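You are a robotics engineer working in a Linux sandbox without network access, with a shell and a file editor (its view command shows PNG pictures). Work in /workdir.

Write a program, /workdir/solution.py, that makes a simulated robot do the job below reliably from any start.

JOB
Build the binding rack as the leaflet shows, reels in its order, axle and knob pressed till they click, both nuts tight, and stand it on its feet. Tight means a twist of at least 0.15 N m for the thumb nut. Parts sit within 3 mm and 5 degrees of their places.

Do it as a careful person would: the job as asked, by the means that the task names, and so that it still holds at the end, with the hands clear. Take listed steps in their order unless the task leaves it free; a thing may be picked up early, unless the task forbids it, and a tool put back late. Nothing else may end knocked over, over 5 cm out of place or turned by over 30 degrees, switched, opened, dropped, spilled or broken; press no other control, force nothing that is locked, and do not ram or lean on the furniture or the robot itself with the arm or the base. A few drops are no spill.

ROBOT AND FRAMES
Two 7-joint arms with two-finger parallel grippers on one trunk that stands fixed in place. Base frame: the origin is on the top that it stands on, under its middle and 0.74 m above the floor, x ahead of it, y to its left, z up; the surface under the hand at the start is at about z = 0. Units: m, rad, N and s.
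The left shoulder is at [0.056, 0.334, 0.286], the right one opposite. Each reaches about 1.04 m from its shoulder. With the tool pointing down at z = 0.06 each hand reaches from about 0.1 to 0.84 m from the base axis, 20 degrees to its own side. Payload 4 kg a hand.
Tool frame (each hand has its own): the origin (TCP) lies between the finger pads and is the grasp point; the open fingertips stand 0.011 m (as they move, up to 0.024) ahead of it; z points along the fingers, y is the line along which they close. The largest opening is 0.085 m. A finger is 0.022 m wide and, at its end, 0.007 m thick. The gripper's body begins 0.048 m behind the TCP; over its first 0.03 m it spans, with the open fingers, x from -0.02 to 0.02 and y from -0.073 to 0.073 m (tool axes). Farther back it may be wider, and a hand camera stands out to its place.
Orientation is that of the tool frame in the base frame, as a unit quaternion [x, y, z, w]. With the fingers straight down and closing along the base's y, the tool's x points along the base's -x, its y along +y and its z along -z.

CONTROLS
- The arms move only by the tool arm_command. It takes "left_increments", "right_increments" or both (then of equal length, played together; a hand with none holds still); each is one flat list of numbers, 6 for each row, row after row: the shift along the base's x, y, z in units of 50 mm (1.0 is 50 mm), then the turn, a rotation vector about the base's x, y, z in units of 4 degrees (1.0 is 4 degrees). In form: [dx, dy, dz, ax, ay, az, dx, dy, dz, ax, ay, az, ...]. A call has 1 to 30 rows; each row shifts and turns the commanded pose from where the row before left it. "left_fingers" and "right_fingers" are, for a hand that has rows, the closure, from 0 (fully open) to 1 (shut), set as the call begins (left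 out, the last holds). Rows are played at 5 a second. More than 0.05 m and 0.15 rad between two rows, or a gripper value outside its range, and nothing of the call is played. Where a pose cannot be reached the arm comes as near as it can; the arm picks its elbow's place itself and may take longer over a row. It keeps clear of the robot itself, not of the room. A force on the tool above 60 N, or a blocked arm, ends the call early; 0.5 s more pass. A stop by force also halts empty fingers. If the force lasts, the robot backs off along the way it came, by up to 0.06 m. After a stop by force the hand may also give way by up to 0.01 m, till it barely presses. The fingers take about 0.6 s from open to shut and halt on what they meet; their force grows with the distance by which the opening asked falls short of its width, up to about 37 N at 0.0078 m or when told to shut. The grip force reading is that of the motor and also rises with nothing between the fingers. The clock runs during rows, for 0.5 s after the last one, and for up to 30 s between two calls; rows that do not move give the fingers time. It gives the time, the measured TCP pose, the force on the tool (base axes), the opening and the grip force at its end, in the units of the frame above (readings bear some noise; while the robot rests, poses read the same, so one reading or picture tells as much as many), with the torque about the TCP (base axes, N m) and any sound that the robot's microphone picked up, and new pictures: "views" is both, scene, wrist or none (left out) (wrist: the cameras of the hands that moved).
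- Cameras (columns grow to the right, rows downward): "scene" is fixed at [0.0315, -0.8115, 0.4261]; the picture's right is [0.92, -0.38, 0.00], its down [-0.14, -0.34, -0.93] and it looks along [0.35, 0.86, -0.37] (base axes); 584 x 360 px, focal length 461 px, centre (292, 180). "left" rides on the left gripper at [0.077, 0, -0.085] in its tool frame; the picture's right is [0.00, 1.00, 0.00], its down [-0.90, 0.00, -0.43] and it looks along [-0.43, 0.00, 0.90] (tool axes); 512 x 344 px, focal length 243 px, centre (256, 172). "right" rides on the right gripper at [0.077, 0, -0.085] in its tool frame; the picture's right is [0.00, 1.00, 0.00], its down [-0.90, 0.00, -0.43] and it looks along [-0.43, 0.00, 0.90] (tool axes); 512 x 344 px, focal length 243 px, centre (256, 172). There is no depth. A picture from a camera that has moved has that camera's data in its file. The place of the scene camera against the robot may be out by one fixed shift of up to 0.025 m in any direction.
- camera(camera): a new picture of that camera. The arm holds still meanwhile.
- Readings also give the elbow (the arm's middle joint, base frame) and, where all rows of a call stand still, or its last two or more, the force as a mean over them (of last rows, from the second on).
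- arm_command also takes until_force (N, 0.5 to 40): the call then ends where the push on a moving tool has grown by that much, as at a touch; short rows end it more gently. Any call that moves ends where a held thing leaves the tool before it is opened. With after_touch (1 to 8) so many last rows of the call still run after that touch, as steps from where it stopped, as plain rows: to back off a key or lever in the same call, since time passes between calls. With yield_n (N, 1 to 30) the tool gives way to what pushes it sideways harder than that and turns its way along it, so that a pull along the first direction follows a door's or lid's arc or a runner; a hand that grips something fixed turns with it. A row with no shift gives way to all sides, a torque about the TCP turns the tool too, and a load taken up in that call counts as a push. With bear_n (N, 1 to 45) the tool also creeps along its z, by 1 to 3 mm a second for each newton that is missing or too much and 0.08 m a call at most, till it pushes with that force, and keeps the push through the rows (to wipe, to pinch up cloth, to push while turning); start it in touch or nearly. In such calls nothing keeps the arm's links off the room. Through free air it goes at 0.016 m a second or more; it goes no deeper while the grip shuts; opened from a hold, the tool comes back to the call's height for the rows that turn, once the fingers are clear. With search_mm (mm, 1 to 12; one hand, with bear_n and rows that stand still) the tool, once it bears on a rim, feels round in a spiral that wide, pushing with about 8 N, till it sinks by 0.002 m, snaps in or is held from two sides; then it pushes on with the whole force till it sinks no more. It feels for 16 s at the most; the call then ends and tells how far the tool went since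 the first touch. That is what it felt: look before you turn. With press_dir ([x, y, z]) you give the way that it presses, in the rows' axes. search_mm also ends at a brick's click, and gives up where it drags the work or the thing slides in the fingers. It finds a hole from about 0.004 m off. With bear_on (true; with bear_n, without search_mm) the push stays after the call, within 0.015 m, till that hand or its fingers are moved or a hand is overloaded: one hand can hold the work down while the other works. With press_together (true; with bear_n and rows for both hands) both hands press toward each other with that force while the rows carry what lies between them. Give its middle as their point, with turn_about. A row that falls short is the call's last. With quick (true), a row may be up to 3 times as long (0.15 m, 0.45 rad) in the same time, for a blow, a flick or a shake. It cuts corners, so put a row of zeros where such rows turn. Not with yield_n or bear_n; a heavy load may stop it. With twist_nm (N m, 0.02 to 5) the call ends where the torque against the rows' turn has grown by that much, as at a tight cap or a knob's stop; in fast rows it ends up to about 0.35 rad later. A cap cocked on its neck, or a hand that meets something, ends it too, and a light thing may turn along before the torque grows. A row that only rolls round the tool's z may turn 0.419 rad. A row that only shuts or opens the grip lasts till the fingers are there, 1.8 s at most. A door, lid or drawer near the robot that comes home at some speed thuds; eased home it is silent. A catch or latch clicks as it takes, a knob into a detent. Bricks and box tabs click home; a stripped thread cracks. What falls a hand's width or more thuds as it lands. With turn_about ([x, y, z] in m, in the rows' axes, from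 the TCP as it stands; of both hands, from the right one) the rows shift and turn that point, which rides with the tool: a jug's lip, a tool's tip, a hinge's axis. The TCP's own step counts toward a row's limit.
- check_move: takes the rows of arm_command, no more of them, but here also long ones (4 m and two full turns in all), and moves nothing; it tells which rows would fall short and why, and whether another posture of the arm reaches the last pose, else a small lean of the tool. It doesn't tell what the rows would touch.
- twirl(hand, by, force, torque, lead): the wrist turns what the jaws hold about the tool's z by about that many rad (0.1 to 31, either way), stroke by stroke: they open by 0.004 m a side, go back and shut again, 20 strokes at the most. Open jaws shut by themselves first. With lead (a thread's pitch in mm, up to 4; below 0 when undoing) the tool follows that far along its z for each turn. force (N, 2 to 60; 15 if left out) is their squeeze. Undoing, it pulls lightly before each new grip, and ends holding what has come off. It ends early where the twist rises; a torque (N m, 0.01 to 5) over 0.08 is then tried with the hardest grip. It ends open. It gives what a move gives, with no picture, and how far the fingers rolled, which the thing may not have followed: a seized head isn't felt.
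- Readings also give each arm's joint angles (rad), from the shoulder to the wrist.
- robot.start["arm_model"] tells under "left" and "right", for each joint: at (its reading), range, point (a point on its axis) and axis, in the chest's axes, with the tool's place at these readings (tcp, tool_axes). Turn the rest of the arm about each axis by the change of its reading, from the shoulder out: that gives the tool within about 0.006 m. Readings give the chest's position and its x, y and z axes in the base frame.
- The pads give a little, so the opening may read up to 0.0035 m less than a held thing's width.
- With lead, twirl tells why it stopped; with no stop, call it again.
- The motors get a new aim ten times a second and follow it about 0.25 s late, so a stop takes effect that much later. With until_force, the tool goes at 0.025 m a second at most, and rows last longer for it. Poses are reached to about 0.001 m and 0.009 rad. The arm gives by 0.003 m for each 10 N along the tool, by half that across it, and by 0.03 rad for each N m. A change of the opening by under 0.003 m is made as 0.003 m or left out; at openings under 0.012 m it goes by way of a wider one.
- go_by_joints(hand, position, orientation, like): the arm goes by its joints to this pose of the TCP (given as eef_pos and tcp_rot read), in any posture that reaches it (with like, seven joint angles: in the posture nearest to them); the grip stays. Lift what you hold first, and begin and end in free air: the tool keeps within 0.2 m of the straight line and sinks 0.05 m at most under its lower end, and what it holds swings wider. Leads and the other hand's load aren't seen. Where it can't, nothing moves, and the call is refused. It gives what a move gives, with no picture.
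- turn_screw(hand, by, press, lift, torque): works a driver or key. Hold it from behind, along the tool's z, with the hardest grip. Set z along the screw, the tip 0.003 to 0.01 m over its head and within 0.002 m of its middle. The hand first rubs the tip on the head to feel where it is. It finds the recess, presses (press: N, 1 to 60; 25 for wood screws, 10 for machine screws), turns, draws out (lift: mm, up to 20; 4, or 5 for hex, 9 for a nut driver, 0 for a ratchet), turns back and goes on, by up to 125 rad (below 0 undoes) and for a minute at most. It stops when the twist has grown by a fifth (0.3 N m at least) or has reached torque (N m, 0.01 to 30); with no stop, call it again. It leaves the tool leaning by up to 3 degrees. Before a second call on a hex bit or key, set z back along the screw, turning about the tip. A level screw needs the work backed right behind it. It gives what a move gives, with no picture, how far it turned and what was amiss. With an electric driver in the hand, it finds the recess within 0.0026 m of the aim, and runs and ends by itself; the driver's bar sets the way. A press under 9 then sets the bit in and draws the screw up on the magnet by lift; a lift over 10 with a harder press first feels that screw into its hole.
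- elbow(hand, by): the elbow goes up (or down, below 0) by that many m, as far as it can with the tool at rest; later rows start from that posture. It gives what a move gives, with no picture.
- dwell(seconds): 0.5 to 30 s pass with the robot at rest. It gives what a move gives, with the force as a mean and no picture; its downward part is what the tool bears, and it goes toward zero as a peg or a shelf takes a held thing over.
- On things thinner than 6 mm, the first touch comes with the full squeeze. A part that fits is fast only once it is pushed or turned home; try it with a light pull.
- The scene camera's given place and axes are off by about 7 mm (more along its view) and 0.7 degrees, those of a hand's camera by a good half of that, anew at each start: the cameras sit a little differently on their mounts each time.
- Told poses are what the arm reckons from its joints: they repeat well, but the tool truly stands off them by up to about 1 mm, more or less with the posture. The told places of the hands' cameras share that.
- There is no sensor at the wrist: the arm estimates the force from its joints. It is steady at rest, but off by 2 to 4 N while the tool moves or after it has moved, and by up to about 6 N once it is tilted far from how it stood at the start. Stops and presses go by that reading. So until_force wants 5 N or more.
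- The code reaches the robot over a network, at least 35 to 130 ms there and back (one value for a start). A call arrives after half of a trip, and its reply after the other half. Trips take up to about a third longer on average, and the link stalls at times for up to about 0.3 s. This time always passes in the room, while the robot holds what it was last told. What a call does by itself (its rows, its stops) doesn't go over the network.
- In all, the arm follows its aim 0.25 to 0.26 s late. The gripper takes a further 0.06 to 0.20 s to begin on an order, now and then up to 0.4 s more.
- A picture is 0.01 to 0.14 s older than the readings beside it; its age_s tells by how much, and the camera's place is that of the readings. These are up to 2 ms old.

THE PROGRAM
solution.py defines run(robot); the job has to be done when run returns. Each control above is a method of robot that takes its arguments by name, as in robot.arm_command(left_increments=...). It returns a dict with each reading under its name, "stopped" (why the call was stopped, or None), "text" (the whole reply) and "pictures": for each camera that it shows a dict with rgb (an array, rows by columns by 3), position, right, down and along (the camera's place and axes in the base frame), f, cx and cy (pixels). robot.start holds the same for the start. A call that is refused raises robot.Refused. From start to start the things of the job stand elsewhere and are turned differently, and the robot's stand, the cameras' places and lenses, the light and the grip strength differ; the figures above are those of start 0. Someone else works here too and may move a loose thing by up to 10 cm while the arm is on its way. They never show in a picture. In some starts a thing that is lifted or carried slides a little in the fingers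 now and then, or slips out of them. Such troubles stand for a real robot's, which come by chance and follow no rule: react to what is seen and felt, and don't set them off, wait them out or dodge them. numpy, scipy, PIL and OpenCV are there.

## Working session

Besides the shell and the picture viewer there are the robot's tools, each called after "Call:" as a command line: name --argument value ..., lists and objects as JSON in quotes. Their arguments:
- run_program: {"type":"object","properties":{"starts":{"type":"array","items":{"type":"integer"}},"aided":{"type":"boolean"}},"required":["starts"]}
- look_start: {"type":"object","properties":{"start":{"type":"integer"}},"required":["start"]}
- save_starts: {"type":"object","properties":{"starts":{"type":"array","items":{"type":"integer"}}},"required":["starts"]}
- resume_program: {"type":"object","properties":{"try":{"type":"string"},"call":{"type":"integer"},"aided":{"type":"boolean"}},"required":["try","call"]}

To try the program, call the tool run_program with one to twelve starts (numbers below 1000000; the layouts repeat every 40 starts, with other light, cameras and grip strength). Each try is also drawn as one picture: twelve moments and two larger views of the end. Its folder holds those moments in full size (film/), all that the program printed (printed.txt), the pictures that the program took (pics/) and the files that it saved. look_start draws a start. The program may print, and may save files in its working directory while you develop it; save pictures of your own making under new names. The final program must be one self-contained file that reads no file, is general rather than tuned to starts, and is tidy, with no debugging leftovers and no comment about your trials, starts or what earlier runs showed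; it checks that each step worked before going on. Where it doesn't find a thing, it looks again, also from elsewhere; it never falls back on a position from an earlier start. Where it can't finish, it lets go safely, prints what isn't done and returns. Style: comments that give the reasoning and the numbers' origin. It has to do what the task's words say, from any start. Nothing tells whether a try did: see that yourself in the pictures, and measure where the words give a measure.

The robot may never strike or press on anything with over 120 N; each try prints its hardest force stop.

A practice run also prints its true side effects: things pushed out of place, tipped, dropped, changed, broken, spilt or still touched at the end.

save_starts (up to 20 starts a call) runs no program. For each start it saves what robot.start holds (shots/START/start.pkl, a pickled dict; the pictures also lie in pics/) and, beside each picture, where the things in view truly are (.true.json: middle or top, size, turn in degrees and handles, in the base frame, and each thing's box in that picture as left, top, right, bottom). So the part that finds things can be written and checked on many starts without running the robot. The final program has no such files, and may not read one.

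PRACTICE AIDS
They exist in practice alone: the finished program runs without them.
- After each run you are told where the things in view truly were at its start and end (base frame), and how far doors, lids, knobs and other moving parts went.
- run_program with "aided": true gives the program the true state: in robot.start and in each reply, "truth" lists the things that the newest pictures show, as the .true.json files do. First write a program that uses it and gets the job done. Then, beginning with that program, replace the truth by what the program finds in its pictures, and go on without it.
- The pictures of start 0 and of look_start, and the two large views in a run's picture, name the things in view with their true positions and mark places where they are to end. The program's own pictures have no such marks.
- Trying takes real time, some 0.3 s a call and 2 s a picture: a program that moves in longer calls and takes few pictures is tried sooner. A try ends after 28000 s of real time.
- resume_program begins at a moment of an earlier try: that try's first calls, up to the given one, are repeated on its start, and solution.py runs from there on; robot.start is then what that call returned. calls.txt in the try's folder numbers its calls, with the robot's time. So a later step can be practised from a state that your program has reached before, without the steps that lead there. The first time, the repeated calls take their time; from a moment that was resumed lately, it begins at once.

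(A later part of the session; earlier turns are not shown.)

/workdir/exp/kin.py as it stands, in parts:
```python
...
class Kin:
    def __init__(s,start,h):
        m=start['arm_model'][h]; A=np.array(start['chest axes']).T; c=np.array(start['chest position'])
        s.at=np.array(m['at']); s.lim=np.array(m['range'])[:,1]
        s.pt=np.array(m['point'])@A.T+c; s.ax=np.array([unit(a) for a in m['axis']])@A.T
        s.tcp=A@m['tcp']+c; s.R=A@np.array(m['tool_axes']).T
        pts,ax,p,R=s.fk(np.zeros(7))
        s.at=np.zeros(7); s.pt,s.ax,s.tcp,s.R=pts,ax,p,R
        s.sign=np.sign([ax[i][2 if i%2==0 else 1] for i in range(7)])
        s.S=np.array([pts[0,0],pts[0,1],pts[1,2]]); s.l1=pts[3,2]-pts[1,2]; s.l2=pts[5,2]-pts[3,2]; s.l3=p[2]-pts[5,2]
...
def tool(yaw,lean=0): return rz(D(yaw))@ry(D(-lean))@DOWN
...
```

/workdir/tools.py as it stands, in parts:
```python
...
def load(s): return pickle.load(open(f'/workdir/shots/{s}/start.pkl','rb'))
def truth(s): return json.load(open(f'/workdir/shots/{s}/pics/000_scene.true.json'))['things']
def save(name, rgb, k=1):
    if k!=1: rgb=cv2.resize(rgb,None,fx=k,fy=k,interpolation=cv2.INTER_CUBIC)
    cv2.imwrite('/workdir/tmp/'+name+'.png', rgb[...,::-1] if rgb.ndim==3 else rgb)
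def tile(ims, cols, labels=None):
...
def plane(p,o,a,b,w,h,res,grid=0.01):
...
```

View /workdir/tmp/a.png

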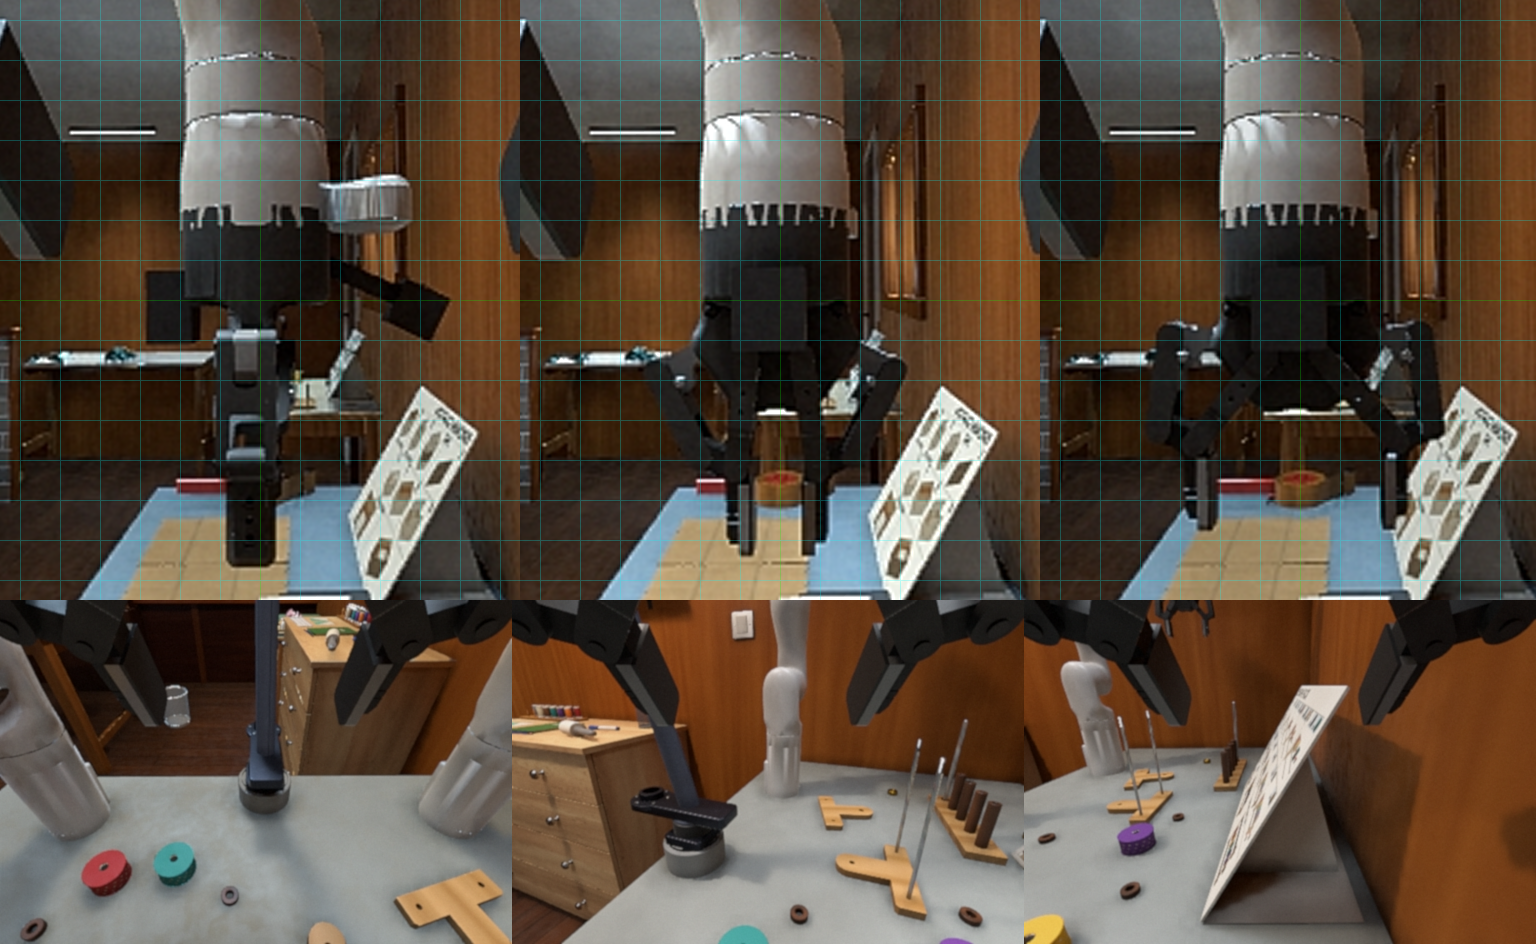

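```bash
cd /workdir; cat > exp/cal.py <<'E'
import sys; sys.path.insert(0,'/workdir')
from tools import *
from scipy.optimize import least_squares
from scipy.ndimage import map_coordinates
from scipy.spatial.transform import Rotation as Rot
np.set_printoptions(precision=4,suppress=True,linewidth=150)
LL=pickle.load(open('runs/008_start0/log.pkl','rb'))
L={l['tag']:l for l in LL}
a=plane(L['mast2']['pic'],[0,0,0.15],[1,0,0],[0,0,1],0.3,0.36,0.0008,0.02)
b=plane(L['mast']['pic'],[0,0,0.09],[0,-1,0],[1,0,0],0.3,0.36,0.0008,0.02)
c=plane(L['leaflet side']['pic'],[0.64,-0.2,0.16],[1,0,0],[0,0,1],0.3,0.36,0.0008,0.02)
d=plane(load(8)['pictures']['scene'],[0,0,0.5],[1,0,0],[0,0,1],0.9,1.08,0.0024,0.1)
save('a',tile([a,b,c,d],4))
P=[l['pic'] for l in LL if l['tag']=='cal']
def pr(p,x,X):
    A=np.array([p['right'],p['down'],p['along']]); d=(X-p['position'])@A.T-x[:3]; d=d@Rot.from_rotvec(x[3:6]).as_matrix()
    n=d[...,:2]/d[...,2:]; n=n*(1+x[7]*(n**2).sum(-1,keepdims=True))
    return n*p['f']*(1+x[6])+[p['cx']+x[8],p['cy']+x[9]]
T=[(np.array(t['centre'][:2]),0.028,0.03) for t in truth(0) if t['name']=='binding reel']+[(np.array(t['centre'][:2]),0.012,0.01) for t in truth(0) if 'spacer' in t['name']]
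th=np.linspace(0,2*np.pi,40,endpoint=False); N=np.c_[np.cos(th),np.sin(th),0*th]
def measure(x,xy,reach):
    obs=[]
    for i,p in enumerate(P):
        im=cv2.GaussianBlur(p['rgb'].astype(np.float32),(0,0),0.7)
        for j,(c,r,h) in enumerate(T):
            c=np.r_[xy[j],0]; near=((p['position']-c-N*r)*N).sum(1)>0
            off=N*r+np.outer(~near,[0,0,h]); X=c+off
            u=pr(p,x,X); t=pr(p,x,X+np.cross([0,0,1],N)*1e-4)-u; n=np.c_[t[:,1],-t[:,0]]; n/=np.linalg.norm(n,axis=1)[:,None]
            if u.min()<8 or u[:,0].max()>504 or u[:,1].max()>336 or (u[:,1].max()>200 and (u[:,0].min()<190 or u[:,0].max()>325)): continue
            s=np.arange(-reach,reach+.01,0.25); S=u[:,None]+s[:,None]*n[:,None]
            v=cv2.remap(im,S[...,0].astype(np.float32),S[...,1].astype(np.float32),cv2.INTER_CUBIC)
            g=np.linalg.norm(v[:,4:]-v[:,:-4],axis=2); k=g.argmax(1)
            obs.append((i,j,off,u+s[k+2][:,None]*n,n))
    return obs
def res(z,obs,free,x0):
    x=x0.copy(); x[free]=z[:len(free)]; xy=z[len(free):-2].reshape(-1,2)
    return np.concatenate([((pr(P[i],x,np.r_[xy[j],0]+off+N*z[-1-(j<4)])-m)*n).sum(1) for i,j,off,m,n in obs]+[(xy-np.array([t[0] for t in T])).ravel()*10])
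for free in ([0,1,2,3,4,5],[0,1,2,3,4,5,6],[0,1,2,3,4,5,7],[0,1,2,3,4,5,6,7],list(range(10))):
    x0=np.zeros(10); x0[8:]=-0.5; x=x0.copy(); xy=np.array([t[0] for t in T]); z=np.r_[x[free],xy.ravel(),0,0]
    for reach in (8,5,3,2.5):
        obs=measure(x,xy,reach); r=least_squares(res,z,args=(obs,free,x0),loss='cauchy',f_scale=0.5); z=r.x; x[free]=z[:len(free)]; xy=z[len(free):-2].reshape(-1,2)
    print(len(obs),'cost %.1f'%r.cost,'mad %.3f'%np.median(abs(r.fun)),x,z[-2:]*1000); print(np.round((xy-np.array([t[0] for t in T]))*1000,1).ravel())
E
python3 exp/cal.py
```

```text
41 cost 114.5 mad 0.320 [-0.0022 -0.0034 -0.0018 -0.0042 -0.0012  0.0048  0.      0.     -0.5    -0.5   ] [-0.9306 -0.5909]
[-0.1 -0.2  0.5  0.1  0.4  0.5  0.8  0.2  0.1  0.   0.7  0.1  0.6 -0.4  1.  -0.1  0.4  0.2]
41 cost 113.6 mad 0.310 [-0.0022 -0.0032 -0.0013 -0.0032 -0.0015  0.0072 -0.0125  0.     -0.5    -0.5   ] [-0.6125 -0.4451]
[-1.9  0.4  0.8 -0.1 -1.2  2.2  1.7  1.9  1.3  0.5 -0.1  2.2  1.1 -2.4  2.8  2.5 -0.8 -0.1]
40 cost 107.4 mad 0.299 [-0.0023 -0.0034 -0.0007 -0.0044 -0.001   0.0018  0.     -0.0043 -0.5    -0.5   ] [-0.9472 -0.5556]
[ 0.2 -0.7  0.3  0.3  0.3 -0.1  0.2  0.2 -0.3  0.1  0.3 -0.7  1.1  0.2  0.1  0.2  0.8  0.2]
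41 cost 108.6 mad 0.292 [-0.0022 -0.0031  0.0006 -0.0029 -0.0014  0.0045 -0.0157 -0.0077 -0.5    -0.5   ] [-0.5708 -0.4564]
[-1.9 -0.1  0.7  0.  -1.8  1.9  1.3  2.2  0.9  0.6 -0.8  2.   1.7 -2.3  2.2  3.3 -0.4 -0.2]
40 cost 102.8 mad 0.293 [-0.0023 -0.0032  0.0004 -0.009  -0.0003  0.0029 -0.0081 -0.0084 -0.2741  0.8945] [-0.7839 -0.5134]
[-0.8 -0.5  0.5  0.2 -0.4  0.7  0.8  1.   0.1  0.3  0.1  0.3  1.4 -0.7  1.2  1.4  0.4 -0. ]
```

View /workdir/tmp/a.png

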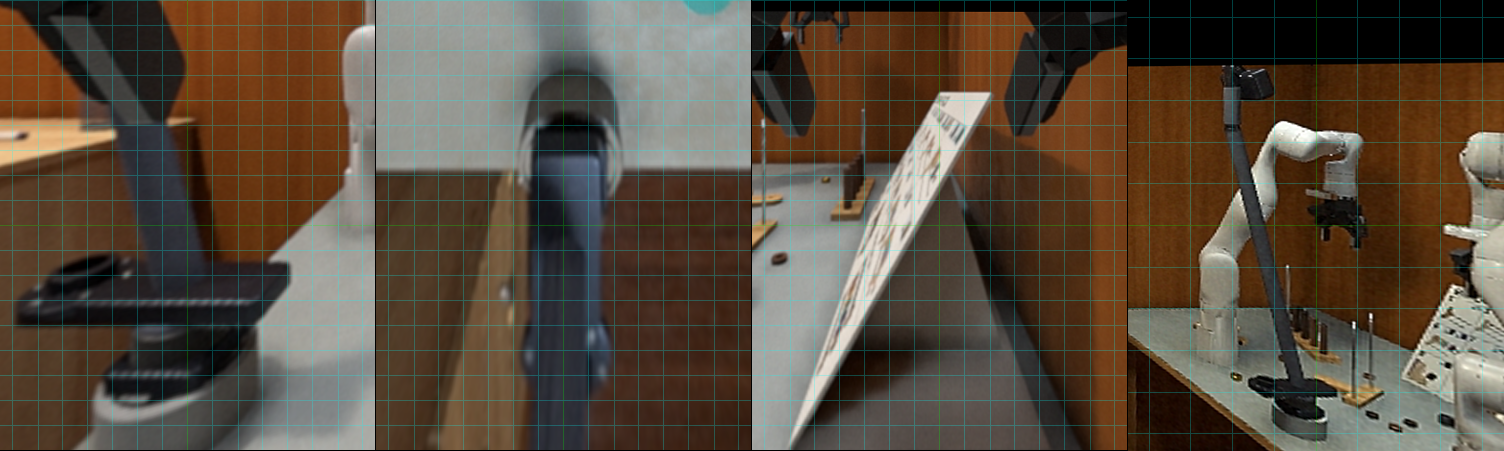

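```bash
cd /workdir; cat > src/a_head.py <<'E'
"""Build the binding rack that the leaflet shows, and stand it on its feet.

The rack is built lying on its fixed cheek, with the axle and both rods upright, so that
every part goes on from above. The hands' cameras find the parts; each part is measured
again before it is taken and, in the fingers, before it is put on. Spacers, reels and
sleeves are carried all the way down to their seats by a hand that leans clear of the
shaft. The controller does not know the room, so postures and paths are planned here.

Units are m, rad and N, in the robot's base frame, unless a name or comment says degrees.
"""
import itertools

import cv2
import numpy as np
from scipy.optimize import least_squares
from scipy.spatial.transform import Rotation

# ------------------------------------------------------------------ the kit, as measured
# A cheek is a T: a foot bar with a round-ended stem. Its own frame has the origin under
# the axle hole, x along the bar, y up the stem and z through the board.
BOARD = 0.014
BAR_HALF, BAR_TOP, FOOT = 0.072, -0.056, -0.092
STEM_HALF, STEM_TOP = 0.022, 0.026
RODS = np.array([[-0.052, -0.074, 0.0], [0.052, -0.074, 0.0]])
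ROD_R, AXLE_R = 0.003, 0.005
TIP_Z = 0.215                    # where the rods and the seated axle end
AXLE_LENGTH, AXLE_STUB, COLLAR_R, COLLAR_H = 0.213, 0.012, 0.009, 0.003
# Outer radius, height and bore radius of the turned parts.
TURNED = {'reel': (0.028, 0.030, 0.006), 'spacer': (0.0115, 0.010, 0.006),
          'sleeve': (0.009, 0.087, 0.0038), 'nut': (0.013, 0.013, 0.003),
          'knob': (0.013, 0.020, 0.0), 'axle': (AXLE_R, AXLE_LENGTH, 0.0)}
# The holder is a board with a socket for the axle and four pegs for the sleeves, along x.
HOLDER_HALF, HOLDER_H, PEG_TOP = (0.1275, 0.030), 0.016, 0.040
SOCKET_X, PEG_XS = -0.100, (-0.047, 0.003, 0.053, 0.103)
# The leaflet is an A3 sheet on a stand; the bench stands in a corner of the room.
LEAFLET_W, LEAFLET_H, LEAFLET_SLOPE = 0.420, 0.297, np.radians(60)
BENCH_DEPTH, BENCH_WIDTH = 0.80, 1.20
# Hue (degrees) of each reel against the grey bench.
REEL_HUES = {'red': 0, 'yellow': 43, 'teal': 175, 'purple': 270}

HANDS = ('left', 'right')
X, Y, Z = np.eye(3)


class Trouble(Exception):
    """A step did not work out; the message says what was seen or felt."""


# ------------------------------------------------------------------------------ geometry
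def unit(v):
    v = np.asarray(v, float)
    return v / np.maximum(np.linalg.norm(v, axis=-1, keepdims=True), 1e-12)


def turn(axis, angle):
    """Rotation matrices about one axis, for one angle or an array of them."""
    angle = np.asarray(angle, float)[..., None, None]
    x, y, z = axis
    k = np.array([[0, -z, y], [z, 0, -x], [-y, x, 0]], float)
    return np.eye(3) + np.sin(angle) * k + (1 - np.cos(angle)) * (k @ k)


def from_rotvec(v):
    return Rotation.from_rotvec(v).as_matrix()


def to_rotvec(R):
    return Rotation.from_matrix(R).as_rotvec()


def swing(a, b):
    """The smallest rotation that takes direction a to direction b."""
    axis = np.cross(unit(a), unit(b))
    return from_rotvec(unit(axis) * np.arctan2(np.linalg.norm(axis), unit(a) @ unit(b)))


def wrap(angle):
    return (angle + np.pi) % (2 * np.pi) - np.pi


def heading(v):
    return float(np.arctan2(v[1], v[0]))


def level(angle):
    """The level unit vector with this heading."""
    return np.array([np.cos(angle), np.sin(angle), 0.0])


def flat(v):
    return np.array([v[0], v[1], 0.0])


class Pose:
    """A place p and axes R (as columns). a @ b is pose b, given in a, seen from outside a."""

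    def __init__(self, p=(0, 0, 0), R=None):
        self.p = np.array(p, float)
        self.R = np.eye(3) if R is None else np.array(R, float)

    def __matmul__(self, other):
        return Pose(self.at(other.p), self.R @ other.R)

    def inverse(self):
        return Pose(-self.R.T @ self.p, self.R.T)

    def at(self, local):
        return np.asarray(local, float) @ self.R.T + self.p

    def local(self, point):
        return (np.asarray(point, float) - self.p) @ self.R

    def moved(self, shift):
        return Pose(self.p + shift, self.R)

    def raised(self, dz):
        return self.moved(dz * Z)

    def toward(self, other, share):
        return Pose(self.p + share * (other.p - self.p),
                    from_rotvec(share * to_rotvec(other.R @ self.R.T)) @ self.R)

    def distance(self, other):
        """Shift and turn between two poses."""
        return np.linalg.norm(other.p - self.p), np.linalg.norm(to_rotvec(other.R @ self.R.T))

    @property
    def yaw(self):
        return heading(self.R[:, 0])


def lying(point, yaw=0.0):
    return Pose(point, turn(Z, yaw))


def tool_axes(side, lean=0.0):
    """Fingers down, camera on the given heading, the hand leaning over to the camera's side."""
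    return turn(Z, side) @ turn(Y, lean) @ np.diag([1.0, -1.0, -1.0])


def line(a, b, spacing):
    a, b = np.asarray(a, float), np.asarray(b, float)
    return np.linspace(a, b, max(2, int(np.ceil(np.linalg.norm(b - a) / spacing)) + 1))


def balls(points, radius):
    """Obstacles are sets of spheres: rows of x, y, z and radius."""
    points = np.asarray(points, float).reshape(-1, 3)
    return np.column_stack([points, np.broadcast_to(radius, len(points))])


def slab_balls(x0, x1, y0, y1, height):
    """Spheres that fill a board lying on z = 0; they bulge out of it by about 2 mm."""
    r = height / 2
    xs = line([x0 + r], [x1 - r], 1.6 * r)[:, 0]
    ys = line([y0 + r], [y1 - r], 1.6 * r)[:, 0]
    return balls([(x, y, r) for x in xs for y in ys], r + 0.002)


E
cat > src/b_arm.py <<'E'
# ------------------------------------------------------------------- the robot's own body
FULL_OPENING = 0.085
FINGER_HALF = 0.011
CAMERA_AT = np.array([0.077, 0.0, -0.085])
CAMERA_ALONG = unit([-0.43, 0.0, 0.90])


def finger_reach(opening):
    """How far the fingertips stand ahead of the TCP.

    Each finger swings on a 57 mm link; this gives the stated 11 mm open and 24 mm shut.
    """
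    return -0.032 + np.sqrt(0.0568 ** 2 - (opening / 2 - 0.0054) ** 2)


def box(x0, x1, y0, y1, z0, z1, pose=None):
    """A box as its middle's pose and half sizes."""
    low, high = np.minimum([x0, y0, z0], [x1, y1, z1]), np.maximum([x0, y0, z0], [x1, y1, z1])
    return (pose or Pose()) @ Pose((low + high) / 2), (high - low) / 2


def box_corners(pose, half):
    return pose.at(np.array(list(itertools.product((-1, 1), repeat=3))) * half)


def hand_boxes(opening):
    """The hand in the tool frame, measured in the other hand's pictures; fingers first."""
    tip, gap = finger_reach(opening), opening / 2
    wide = 0.064 + 0.13 * opening
    fingers = [box(-FINGER_HALF, FINGER_HALF, s * gap, s * (gap + 0.014), tip - 0.038, tip)
               for s in (-1, 1)]
    knuckles = [box(-0.019, 0.019, s * (gap + 0.002), s * (gap + 0.033), tip - 0.062, tip - 0.038)
                for s in (-1, 1)]
    return fingers + knuckles + [
        box(-0.020, 0.020, -wide, wide, -0.098, tip - 0.062),     # palm and linkage
        box(-0.038, 0.038, -0.038, 0.038, -0.170, -0.098),        # motor housing
        box(-0.053, -0.027, -0.018, 0.018, -0.116, -0.079),       # box opposite the camera
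        box(0.035, 0.092, -0.022, 0.022, -0.122, -0.080),         # camera and its strut
        box(0.092, 0.100, -0.022, 0.022, -0.110, -0.090),
        box(0.030, 0.082, -0.047, 0.047, -0.165, -0.133)]         # wrist module


# The camera mast between the arms: its foot, the bracket on it and the pole leaning back.
MAST = np.vstack([
    balls([0.028 * level(a) + z * Z for a in np.arange(8) * np.pi / 4 for z in (0.02, 0.05)], 0.024),
    balls([(x, y, 0.088) for x in np.linspace(-0.075, 0.05, 8) for y in (-0.018, 0.018)], 0.019),
    balls(line([0, 0, 0.1], [-0.2, 0, 0.73], 0.025), 0.026),
    balls(line([-0.2, 0, 0.73], [-0.17, 0, 0.9], 0.05), 0.07)])


class Arm:
    """Kinematics of one arm. All methods take arrays of postures or poses."""

    # Spheres along the links, as (from joint, to joint, share of the way, radius).
    LINKS = np.array([(1, 3, s, 0.052) for s in np.linspace(0.3, 0.85, 6)] + [(1, 3, 1, 0.062)]
                     + [(3, 5, s, 0.048) for s in np.linspace(0.15, 0.85, 6)] + [(3, 5, 1, 0.054)]
                     + [(5, 6, s, 0.043) for s in np.linspace(0.25, 0.85, 4)])
    # The controller swings the elbow by itself as a rolling joint passes about 2.5 rad.
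    # Short of that, and of the other joints' ends, it moves the joints as little as it can.
    LOW = np.array([-2.75, -2.1, -2.5, 0.2, -2.5, -1.97, -2.5])
    HIGH = np.array([2.75, 2.1, 2.5, 2.47, 2.5, 1.97, 2.5])

    def __init__(self, start, hand):
        model = start['arm_model'][hand]
        chest = Pose(start['chest position'], np.array(start['chest axes']).T)
        self.points = chest.at(model['point'])
        self.axes = unit(np.array(model['axis']) @ chest.R.T)
        self.tool = Pose(chest.at(model['tcp']),
                         Rotation.from_matrix(chest.R @ np.array(model['tool_axes']).T).as_matrix())
        # Restate the model for the upright arm, where all readings are zero.
        self.points, self.axes, p, R = self.forward(-np.array(model['at']))
        self.tool = Pose(p, R)
        self.signs = np.sign([self.axes[i, 1 if i % 2 else 2] for i in range(7)])
        self.shoulder = np.append(self.points[0, :2], self.points[1, 2])
        self.upper, self.fore, self.hand = np.diff(np.append(self.points[[1, 3, 5], 2], p[2]))
        self.column = np.vstack([balls(line(flat(self.shoulder), self.shoulder, 0.025), 0.051),
                                 balls(self.shoulder, 0.068)])

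    def forward(self, q):
        """Joint places, joint axes and the tool's p and R."""
        q = np.asarray(q, float)
        R = np.broadcast_to(np.eye(3), q.shape[:-1] + (3, 3))
        shift = np.zeros(q.shape[:-1] + (3,))
        points, axes = [], []
        for i in range(7):
            points.append(R @ self.points[i] + shift)
            axes.append(R @ self.axes[i])
            R = R @ turn(self.axes[i], q[..., i])
            shift = points[-1] - R @ self.points[i]
        return np.stack(points, -2), np.stack(axes, -2), R @ self.tool.p + shift, R @ self.tool.R

    def follow(self, q, p, R, rounds=3):
        """The postures nearest to q with the tool at p, R, and whether they get there."""
        for step in range(rounds + 1):
            points, axes, p_now, R_now = self.forward(q)
            error = np.hstack([p - p_now, to_rotvec(R @ R_now.transpose(0, 2, 1))])
            if step == rounds:
                return q, np.abs(error).max(1) < 0.001
            J = np.concatenate([np.cross(axes, p_now[:, None] - points), axes], axis=2)
            change = J @ np.linalg.solve(J.transpose(0, 2, 1) @ J + 1e-5 * np.eye(6), error[..., None])
            q = q + np.clip(change[..., 0], -0.4, 0.4)

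    def inverse(self, p, R, swivel, wrist):
        """Postures with the elbow swung by swivel from its top, for a wrist bend of sign wrist.

        The closed form for a ball shoulder and wrist is off by the links' 12 mm side
        steps, which follow() then takes out.
        """
        def roll_bend_roll(M, sign):
            return np.stack([np.arctan2(sign * M[:, 1, 2], sign * M[:, 0, 2]),
                             sign * np.arccos(np.clip(M[:, 2, 2], -1, 1)),
                             np.arctan2(sign * M[:, 2, 1], -sign * M[:, 2, 0])], 1)

        reach = p - R[:, :, 2] * self.hand - self.shoulder
        along = unit(reach)
        span = np.clip(np.linalg.norm(reach, axis=1), 0.15, self.upper + self.fore - 1e-4)
        bend = np.arccos((span ** 2 - self.upper ** 2 - self.fore ** 2) / (2 * self.upper * self.fore))
        ahead = (self.upper ** 2 - self.fore ** 2 + span ** 2) / (2 * span)
        up = unit(Z - along * along[:, 2:])
        out = np.cos(swivel)[:, None] * up + np.sin(swivel)[:, None] * np.cross(up, along)
        link = unit(along * ahead[:, None] + out * np.sqrt(self.upper ** 2 - ahead ** 2)[:, None])
        hinge = unit(np.cross(link, along)) * self.signs[3]
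        upper = np.stack([np.cross(hinge, link), hinge, link], 2)
        a, b = roll_bend_roll(upper, 1), roll_bend_roll(upper, -1)
        shoulder = np.where(((a ** 2).sum(1) <= (b ** 2).sum(1))[:, None], a, b)
        fore = upper @ turn(Y, bend * self.signs[3])
        rest = roll_bend_roll(fore.transpose(0, 2, 1) @ R @ self.tool.R.T, wrist)
        q = np.column_stack([shoulder, bend * self.signs[3], rest]) * self.signs
        return self.follow(q, p, R, rounds=4)

    def within(self, q):
        return ((q > self.LOW) & (q < self.HIGH)).all(-1)

    @staticmethod
    def strain(q):
        """A cost for nearness to the joints' ends, a straight elbow and a straight wrist."""
        q = np.abs(q)
        return ((np.maximum(q[..., [0, 2, 4, 6]] - 1.9, 0) ** 2).sum(-1) * 2
                + np.maximum(q[..., 3] - 2.3, 0) * 3 + np.maximum(0.6 - q[..., 3], 0) * 3
                + np.maximum(q[..., 5] - 1.8, 0) * 3 + np.maximum(0.45 - q[..., 5], 0) * 4)

    def link_balls(self, joints):
        """Middles of the LINKS spheres, from the joint places."""
        a, b = (joints[..., self.LINKS[:, k].astype(int), :] for k in (0, 1))
        return a + (b - a) * self.LINKS[:, 2:3]

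    def body(self, q, opening):
        """The whole arm as an obstacle for the other one."""
        joints, _, p, R = self.forward(q)
        wide = 0.03 + opening / 4
        hand = [((0, 0, -0.12), 0.055), ((0.07, 0, -0.10), 0.04), ((0.05, 0.025, -0.15), 0.04),
                ((0.05, -0.025, -0.15), 0.04), ((0, wide, -0.06), 0.04), ((0, -wide, -0.06), 0.04),
                ((0, opening / 2, 0), 0.03), ((0, -opening / 2, 0), 0.03)]
        return np.vstack([self.column, balls(self.link_balls(joints), self.LINKS[:, 3]),
                          balls(Pose(p, R).at([c for c, _ in hand]), [r for _, r in hand])])


class Room:
    """What one arm has to keep clear of, and with what in its hand.

    Clearances are what is left beyond a margin: 3 mm for the hand, whose place is known
    to about 1 mm, 15 mm for the links, and 12 mm more toward the robot itself, where the
    controller would step in.
    """
    FAR = 0.06

    def __init__(self, arm, things, robot_parts, corner, floor, opening, load=()):
        self.arm, self.corner, self.floor = arm, corner, floor
        self.boxes = hand_boxes(opening) + list(load)
        self.on_floor = [True] * 2 + [False] * (len(self.boxes) - 2 - len(load)) + [True] * len(load)
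        margin = np.array([0, 0, 0, 0.012])
        self.cloud = np.vstack([things, robot_parts + margin])
        self.hand_cloud = np.vstack([self.cloud, arm.column + margin]).astype(np.float32)

    def hand_clearance(self, p, R):
        clear = np.full(len(p), self.FAR)
        centres, radii = self.hand_cloud[:, :3], self.hand_cloud[:, 3]
        for (pose, half), may_touch in zip(self.boxes, self.on_floor):
            middle, axes = p + R @ pose.p, R @ pose.R
            spread = np.abs(axes) @ half
            above = middle[:, 2] - spread[:, 2] - self.floor
            # Fingertips and loads go down to the bench, so nearness to it is no fault.
            above = np.where(above > -0.002, self.FAR, above) if may_touch and not self.floor \
                else above - 0.008
            clear = np.minimum(clear, np.minimum(
                above, (self.corner - middle[:, :2] - spread[:, :2]).min(1) - 0.015))
            middle = middle.astype(np.float32)
            apart = (middle ** 2).sum(1)[:, None] + (centres ** 2).sum(1) - 2 * middle @ centres.T
            i, j = np.nonzero(apart < (np.linalg.norm(half) + radii + self.FAR / 2) ** 2)
            beyond = np.abs(np.einsum('nij,ni->nj', axes[i], centres[j] - middle[i])) - half
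            gap = np.linalg.norm(np.maximum(beyond, 0), axis=1) + np.minimum(beyond.max(1), 0)
            np.minimum.at(clear, i, gap - radii[j] - 0.003)
        return clear

    def link_clearance(self, joints):
        middles = self.arm.link_balls(joints)
        radii = self.arm.LINKS[:, 3] + 0.015
        walls = np.minimum((self.corner - middles[..., :2]).min(-1), middles[..., 2] - self.floor)
        # The upper arm's root cannot shun a wall that stands close by the shoulder.
        root = np.where(np.arange(len(radii)) < 3, 0.015, 0)
        clear = (walls - radii + root).min(-1)
        cloud = self.cloud[self.cloud[:, 2] + self.cloud[:, 3] > middles[..., 2].min() - 0.12]
        centres = cloud[:, :3].astype(np.float32)
        for k, radius in enumerate(radii):
            middle = middles[:, k].astype(np.float32)
            apart = (middle ** 2).sum(1)[:, None] + (centres ** 2).sum(1) - 2 * middle @ centres.T
            clear = np.minimum(clear, (np.sqrt(np.maximum(apart, 0)) - cloud[:, 3]).min(1) - radius)
        return np.minimum(clear, self.FAR)

    def clearance(self, q):
        joints, _, p, R = self.arm.forward(q)
        return np.minimum(self.hand_clearance(p, R), self.link_clearance(joints))

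    def postures(self, options, q_now):
        """Rank ways to run through a few tool poses in straight lines.

        options is a list of (cost, poses), all with equally many poses. Gives a list of
        (cost, option's index, posture at the first pose), the best first.
        """
        p, R = sample_lines([poses for _, poses in options])
        count, steps = p.shape[:2]
        clear = self.hand_clearance(p.reshape(-1, 3), R.reshape(-1, 3, 3)).reshape(count, steps).min(1)
        tries = np.array(list(itertools.product(
            np.flatnonzero(clear > 0), np.radians([0, -12, 12, -25, 25, -45, 45]), (1, -1))))
        if not len(tries):
            return []
        index, swivel = tries[:, 0].astype(int), tries[:, 1]
        q, good = self.arm.inverse(p[index, 0], R[index, 0], swivel, tries[:, 2])
        first, strain, links = q.copy(), np.zeros(len(q)), np.full(len(q), self.FAR)
        alive = np.flatnonzero(good & self.arm.within(q))
        for step in range(steps):
            if not len(alive):
                return []
            new, good = self.arm.follow(q[alive], p[index[alive], step], R[index[alive], step], 2)
            good &= self.arm.within(new) & (np.abs(new - q[alive]).max(1) < 0.45)
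            q[alive] = new
            strain[alive] = np.maximum(strain[alive], self.arm.strain(new))
            if step % 2 == 0 or step == steps - 1:
                links[alive] = np.minimum(links[alive], self.link_clearance(self.arm.forward(new)[0]))
            alive = alive[good & (links[alive] > 0)]
        cost = (np.array([c for c, _ in options])[index] + strain + 0.4 * np.abs(swivel)
                + 80 * np.maximum(0.015 - clear[index], 0) + 30 * np.maximum(0.035 - links, 0)
                + 0.15 * np.abs(first - q_now).max(1) + 0.03 * np.abs(first - q_now).sum(1))
        return [(cost[k], index[k], first[k]) for k in alive[np.argsort(cost[alive])]]

    def path(self, q0, q1):
        """Postures that lead from q0 to q1 in straight joint moves, or None.

        The way keeps 15 mm beyond the margins, less only as near an end as is needed there.
        """
        ends = np.array([q0, q1])
        end_clear, end_p = self.clearance(ends), self.arm.forward(ends)[2]

        def free(a, b):
            q = np.linspace(a, b, 3 + int(np.abs(b - a).max() / 0.04))
            _, _, p, R = self.arm.forward(q)
            if (R[:, 2, 2] > -0.25).any():
                return False
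            ramp = end_clear - 0.002 + 0.1 * np.linalg.norm(p[:, None] - end_p, axis=2)
            need = np.minimum(ramp.min(1), 0.015)
            return all((self.clearance(q[part]) >= need[part]).all()
                       for part in (slice(2, None, 5), slice(None)) if len(q[part]))

        if free(q0, q1):
            return [q1]
        # Detours run through postures above the two ends and above places between them.
        rng = np.random.default_rng(0)
        share = np.r_[np.repeat([0.0, 1.0], 24), rng.uniform(0.1, 0.9, 72)][:, None]
        q = q0 + share * (q1 - q0)
        _, _, p, R = self.arm.forward(q)
        shift = rng.normal(0, 0.06, p.shape) * rng.uniform(0, 1.5, (len(p), 1))
        shift[:, 2] = rng.uniform(0.04, np.maximum(0.5 - p[:, 2], 0.1))
        upright = np.cross(R[:, :, 2], -Z) * rng.uniform(0, 1, (len(p), 1)) ** 2
        for part in np.linspace(0.2, 1, 5):
            q, good = self.arm.follow(q, p + part * shift, from_rotvec(part * upright) @ R)
        q = q[good & (np.abs(q) < self.arm.HIGH + 0.05).all(1)]
        q = q[self.clearance(q) > min(0.015, end_clear.max())] if len(q) else q
        nodes = np.vstack([ends, q])
        length = np.linalg.norm(nodes[:, None] - nodes, axis=2) + 0.4
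        length[0, 1] = length[1, 0] = np.inf
        checked = set()
        for _ in range(400):
            route = shortest_route(length)
            if route is None:
                break
            for a, b in zip(route, route[1:]):
                if (a, b) not in checked and not free(nodes[a], nodes[b]):
                    length[a, b] = length[b, a] = np.inf
                    break
                checked.add((a, b))
            else:
                return list(nodes[route[1:]])
        return None


def shortest_route(length):
    """The shortest chain of nodes from 0 to 1 in a matrix of lengths, or None."""
    best, before = length[0].copy(), np.zeros(len(length), int)
    for _ in range(4):
        through = best[:, None] + length
        better = through.min(0) < best
        before[better], best[better] = through.argmin(0)[better], through.min(0)[better]
    if not np.isfinite(best[1]):
        return None
    route = [1]
    while route[0] != 0:
        route.insert(0, before[route[0]])
    return route


def sample_lines(chains):
    """p and R at most 15 mm and 0.12 rad apart along each chain of poses."""
    p = np.array([[pose.p for pose in chain] for chain in chains])
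    R = np.array([[pose.R for pose in chain] for chain in chains])
    all_p, all_R = [p[:, 0]], [R[:, 0]]
    for k in range(p.shape[1] - 1):
        shift, spin = p[:, k + 1] - p[:, k], to_rotvec(R[:, k + 1] @ R[:, k].transpose(0, 2, 1))
        steps = max(np.linalg.norm(shift, axis=1).max() / 0.015, np.linalg.norm(spin, axis=1).max() / 0.12)
        for share in np.linspace(0, 1, int(steps) + 2)[1:]:
            all_p.append(p[:, k] + share * shift)
            all_R.append(from_rotvec(share * spin) @ R[:, k])
    return np.stack(all_p, 1), np.stack(all_R, 1)


E
cat > src/e_motion.py <<'E'
# ------------------------------------------------------------------------ moving the hands
class Slipped(Trouble):
    """The held thing has left the fingers."""


class Way:
    """A planned run of one hand through some poses, with its posture at the first."""

    def __init__(self, cost, hand, poses, q, tag):
        self.cost, self.hand, self.poses, self.q, self.tag = cost, hand, poses, q, tag


class Hands:
    """The robot's controls, with planning against what is known of the bench."""

    def __init__(self, robot):
        self.robot, self.reading = robot, robot.start
        self.arms = {hand: Arm(robot.start, hand) for hand in HANDS}
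        self.mounts = {hand: np.zeros(6) for hand in HANDS + ('scene',)}
        self.held = dict.fromkeys(HANDS)         # the thing in each hand
        self.hold = dict.fromkeys(HANDS)         # and its pose in the tool frame
        self.things = []
        self.heard = []
        # Until they are seen, the walls count as just clear of the arms, and all up to the
        # top of the axle as solid.
        reach = np.vstack([self.body(hand) for hand in HANDS])
        self.corner = (reach[:, :2] + reach[:, 3:]).max(0).clip(min=(0.64, 0.39))
        self.floor = 0.23

    # ---- state
    def pose(self, hand):
        return Pose(self.reading[hand + '_eef_pos'],
                    Rotation.from_quat(self.reading[hand + '_tcp_rot']).as_matrix())

    def joints(self, hand):
        return np.array(self.reading[hand + '_joint angles'])

    def opening(self, hand):
        return self.reading[hand + '_gripper_width']

    def force(self, hand):
        return np.array(self.reading[hand + '_ft_force'])

    def body(self, hand):
        return self.arms[hand].body(self.joints(hand), self.opening(hand))

    def call(self, control, **arguments):
        self.reading = getattr(self.robot, control)(**arguments)
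        self.heard += [text[6:].strip() for text in self.reading['text'].splitlines()
                       if text.startswith('heard:')]
        for hand, thing in self.held.items():
            if thing is not None:
                thing.pose = self.pose(hand) @ self.hold[hand]
        return self.reading['stopped']

    def look(self, hand):
        """A picture from this hand, once it has come to rest."""
        self.rest(hand)
        picture = self.robot.camera(camera=hand)['pictures'][hand]
        return View(picture, self.mounts[hand], self.pose(hand), self.opening(hand),
                    np.vstack([MAST, self.arms[hand].column, self.body(other(hand))]))

    # ---- straight moves
    def rows(self, hand, rows, **options):
        """Play rows of (shift, rotation vector); gives the reason if the call was stopped."""
        rows = np.reshape(rows, (-1, 6)) / np.repeat([0.05, np.radians(4)], 3)
        for first in range(0, len(rows), 30):
            options[hand + '_increments'] = rows[first:first + 30].ravel().tolist()
            stopped = self.call('arm_command', **options)
            if stopped:
                return stopped
        return None

    def rest(self, hand, rows=1, **options):
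        return self.rows(hand, np.zeros((rows, 6)), **options)

    def move(self, hand, goal, step=0.02, touch=None):
        """Go straight to a pose. With touch (N), stop at such a push and tell if there was one."""
        now = self.pose(hand)
        change = np.append(goal.p - now.p, to_rotvec(goal.R @ now.R.T))
        shift, spin = now.distance(goal)
        count = int(max(shift / step, spin / 0.08)) + 1
        # Shorter first and last rows keep the lagging arm on the line and let it settle.
        shares = np.r_[0.5, np.ones(count - 1), 0.35, 0.15] / count
        stopped = self.rows(hand, np.outer(shares, change), **({'until_force': touch} if touch else {}))
        self.check_hold(hand)
        if stopped and not (touch and 'as much as was asked' in stopped):
            raise Trouble(f'the {hand} hand was {stopped}')
        if not stopped and not touch and self.pose(hand).distance(goal)[0] > 0.006:
            raise Trouble(f'the {hand} hand fell short of its goal')
        return bool(stopped)

    def settle(self, hand, goal):
        """Go to a pose, and take out what is left of the error."""
        for _ in range(3):
            self.move(hand, goal)
            shift, spin = self.pose(hand).distance(goal)
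            if shift < 0.0005 and spin < 0.008:
                break

    def set_opening(self, hand, opening):
        if abs(self.opening(hand) - opening) > 0.002 or opening == 0:
            self.rest(hand, **{hand + '_fingers': float(np.clip(1 - opening / FULL_OPENING, 0, 1))})

    def check_hold(self, hand):
        thing = self.held[hand]
        if thing is not None and self.opening(hand) < min(thing.gripped - 0.003, 0.7 * thing.gripped):
            self.held[hand] = None
            thing.lost = True
            raise Slipped(f'the {thing.name} slipped out of the {hand} hand')

    # ---- planning
    def room(self, hand, opening=None, without=(), load=None, others=None):
        """The obstacles for one arm. load is (thing, its pose in the tool frame)."""
        if load is None and self.held[hand] is not None:
            load = self.held[hand], self.hold[hand]
        carried = [load[0], *load[0].riders] if load else []
        things = [t.balls() for t in self.things if not t.lost and t not in without and t not in carried]
        others = self.body(other(hand)) if others is None else others
        return Room(self.arms[hand], np.vstack(things + [np.zeros((0, 4))]), np.vstack([MAST, others]),
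                    self.corner, self.floor, self.opening(hand) if opening is None else opening,
                    load[0].boxes(load[1]) if load else ())

    def ways(self, hand, options, **room):
        """Plan options of (cost, poses, tag); gives each option's best Way, the best first."""
        ways = {}
        if options:
            for cost, k, q in self.room(hand, **room).postures([o[:2] for o in options], self.joints(hand)):
                ways.setdefault(k, Way(cost, hand, options[k][1], q, options[k][2]))
        return list(ways.values())

    def travel(self, hand, q):
        """Go by the joints to a posture; False, with nothing moved, if no way is found."""
        arm = self.arms[hand]
        path = self.room(hand).path(self.joints(hand), q)
        if path is None:
            return False
        for node in path:
            for stage in self.stages(arm, self.joints(hand), node):
                _, _, p, R = arm.forward(stage)
                try:
                    stopped = self.call('go_by_joints', hand=hand, position=p.tolist(), like=stage.tolist(),
                                        orientation=Rotation.from_matrix(R).as_quat().tolist())
                except self.robot.Refused as refusal:
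                    raise Trouble(f'the {hand} arm refused a move: {refusal}') from refusal
                self.check_hold(hand)
                if stopped:
                    raise Trouble(f'the {hand} arm was {stopped}')
        return True

    @classmethod
    def stages(cls, arm, q0, q1):
        """Split a joint move until it keeps well within what go_by_joints allows (0.2 m off
        the straight line, 0.05 m under its lower end), so that it has no cause for a detour."""
        p = arm.forward(np.linspace(q0, q1, 11))[2]
        off = np.linalg.norm(p - np.linspace(p[0], p[-1], 11), axis=1).max()
        if off < 0.1 and p[:, 2].min() > min(p[0, 2], p[-1, 2]) - 0.025:
            return [q1]
        return cls.stages(arm, q0, (q0 + q1) / 2) + cls.stages(arm, (q0 + q1) / 2, q1)

    def reach(self, ways):
        """Go to the first pose of the best of these ways that a path leads to."""
        for way in ways[:6]:
            if self.travel(way.hand, way.q):
                return way
        raise Trouble('no free way was found for the arm')

    def view_options(self, target, distance, sides, leans=(0.0,)):
        """Poses that put a point in the middle of the picture; the first side is preferred."""
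        options = []
        for side, lean in itertools.product(sides, leans):
            R = tool_axes(side, lean)
            pose = Pose(target - R @ (CAMERA_AT + distance * CAMERA_ALONG), R)
            options.append((abs(wrap(side - sides[0])) + 2 * abs(lean - leans[0]), [pose], None))
        return options


def other(hand):
    return HANDS[1 - HANDS.index(hand)]


E

```

```text
(no output)
```

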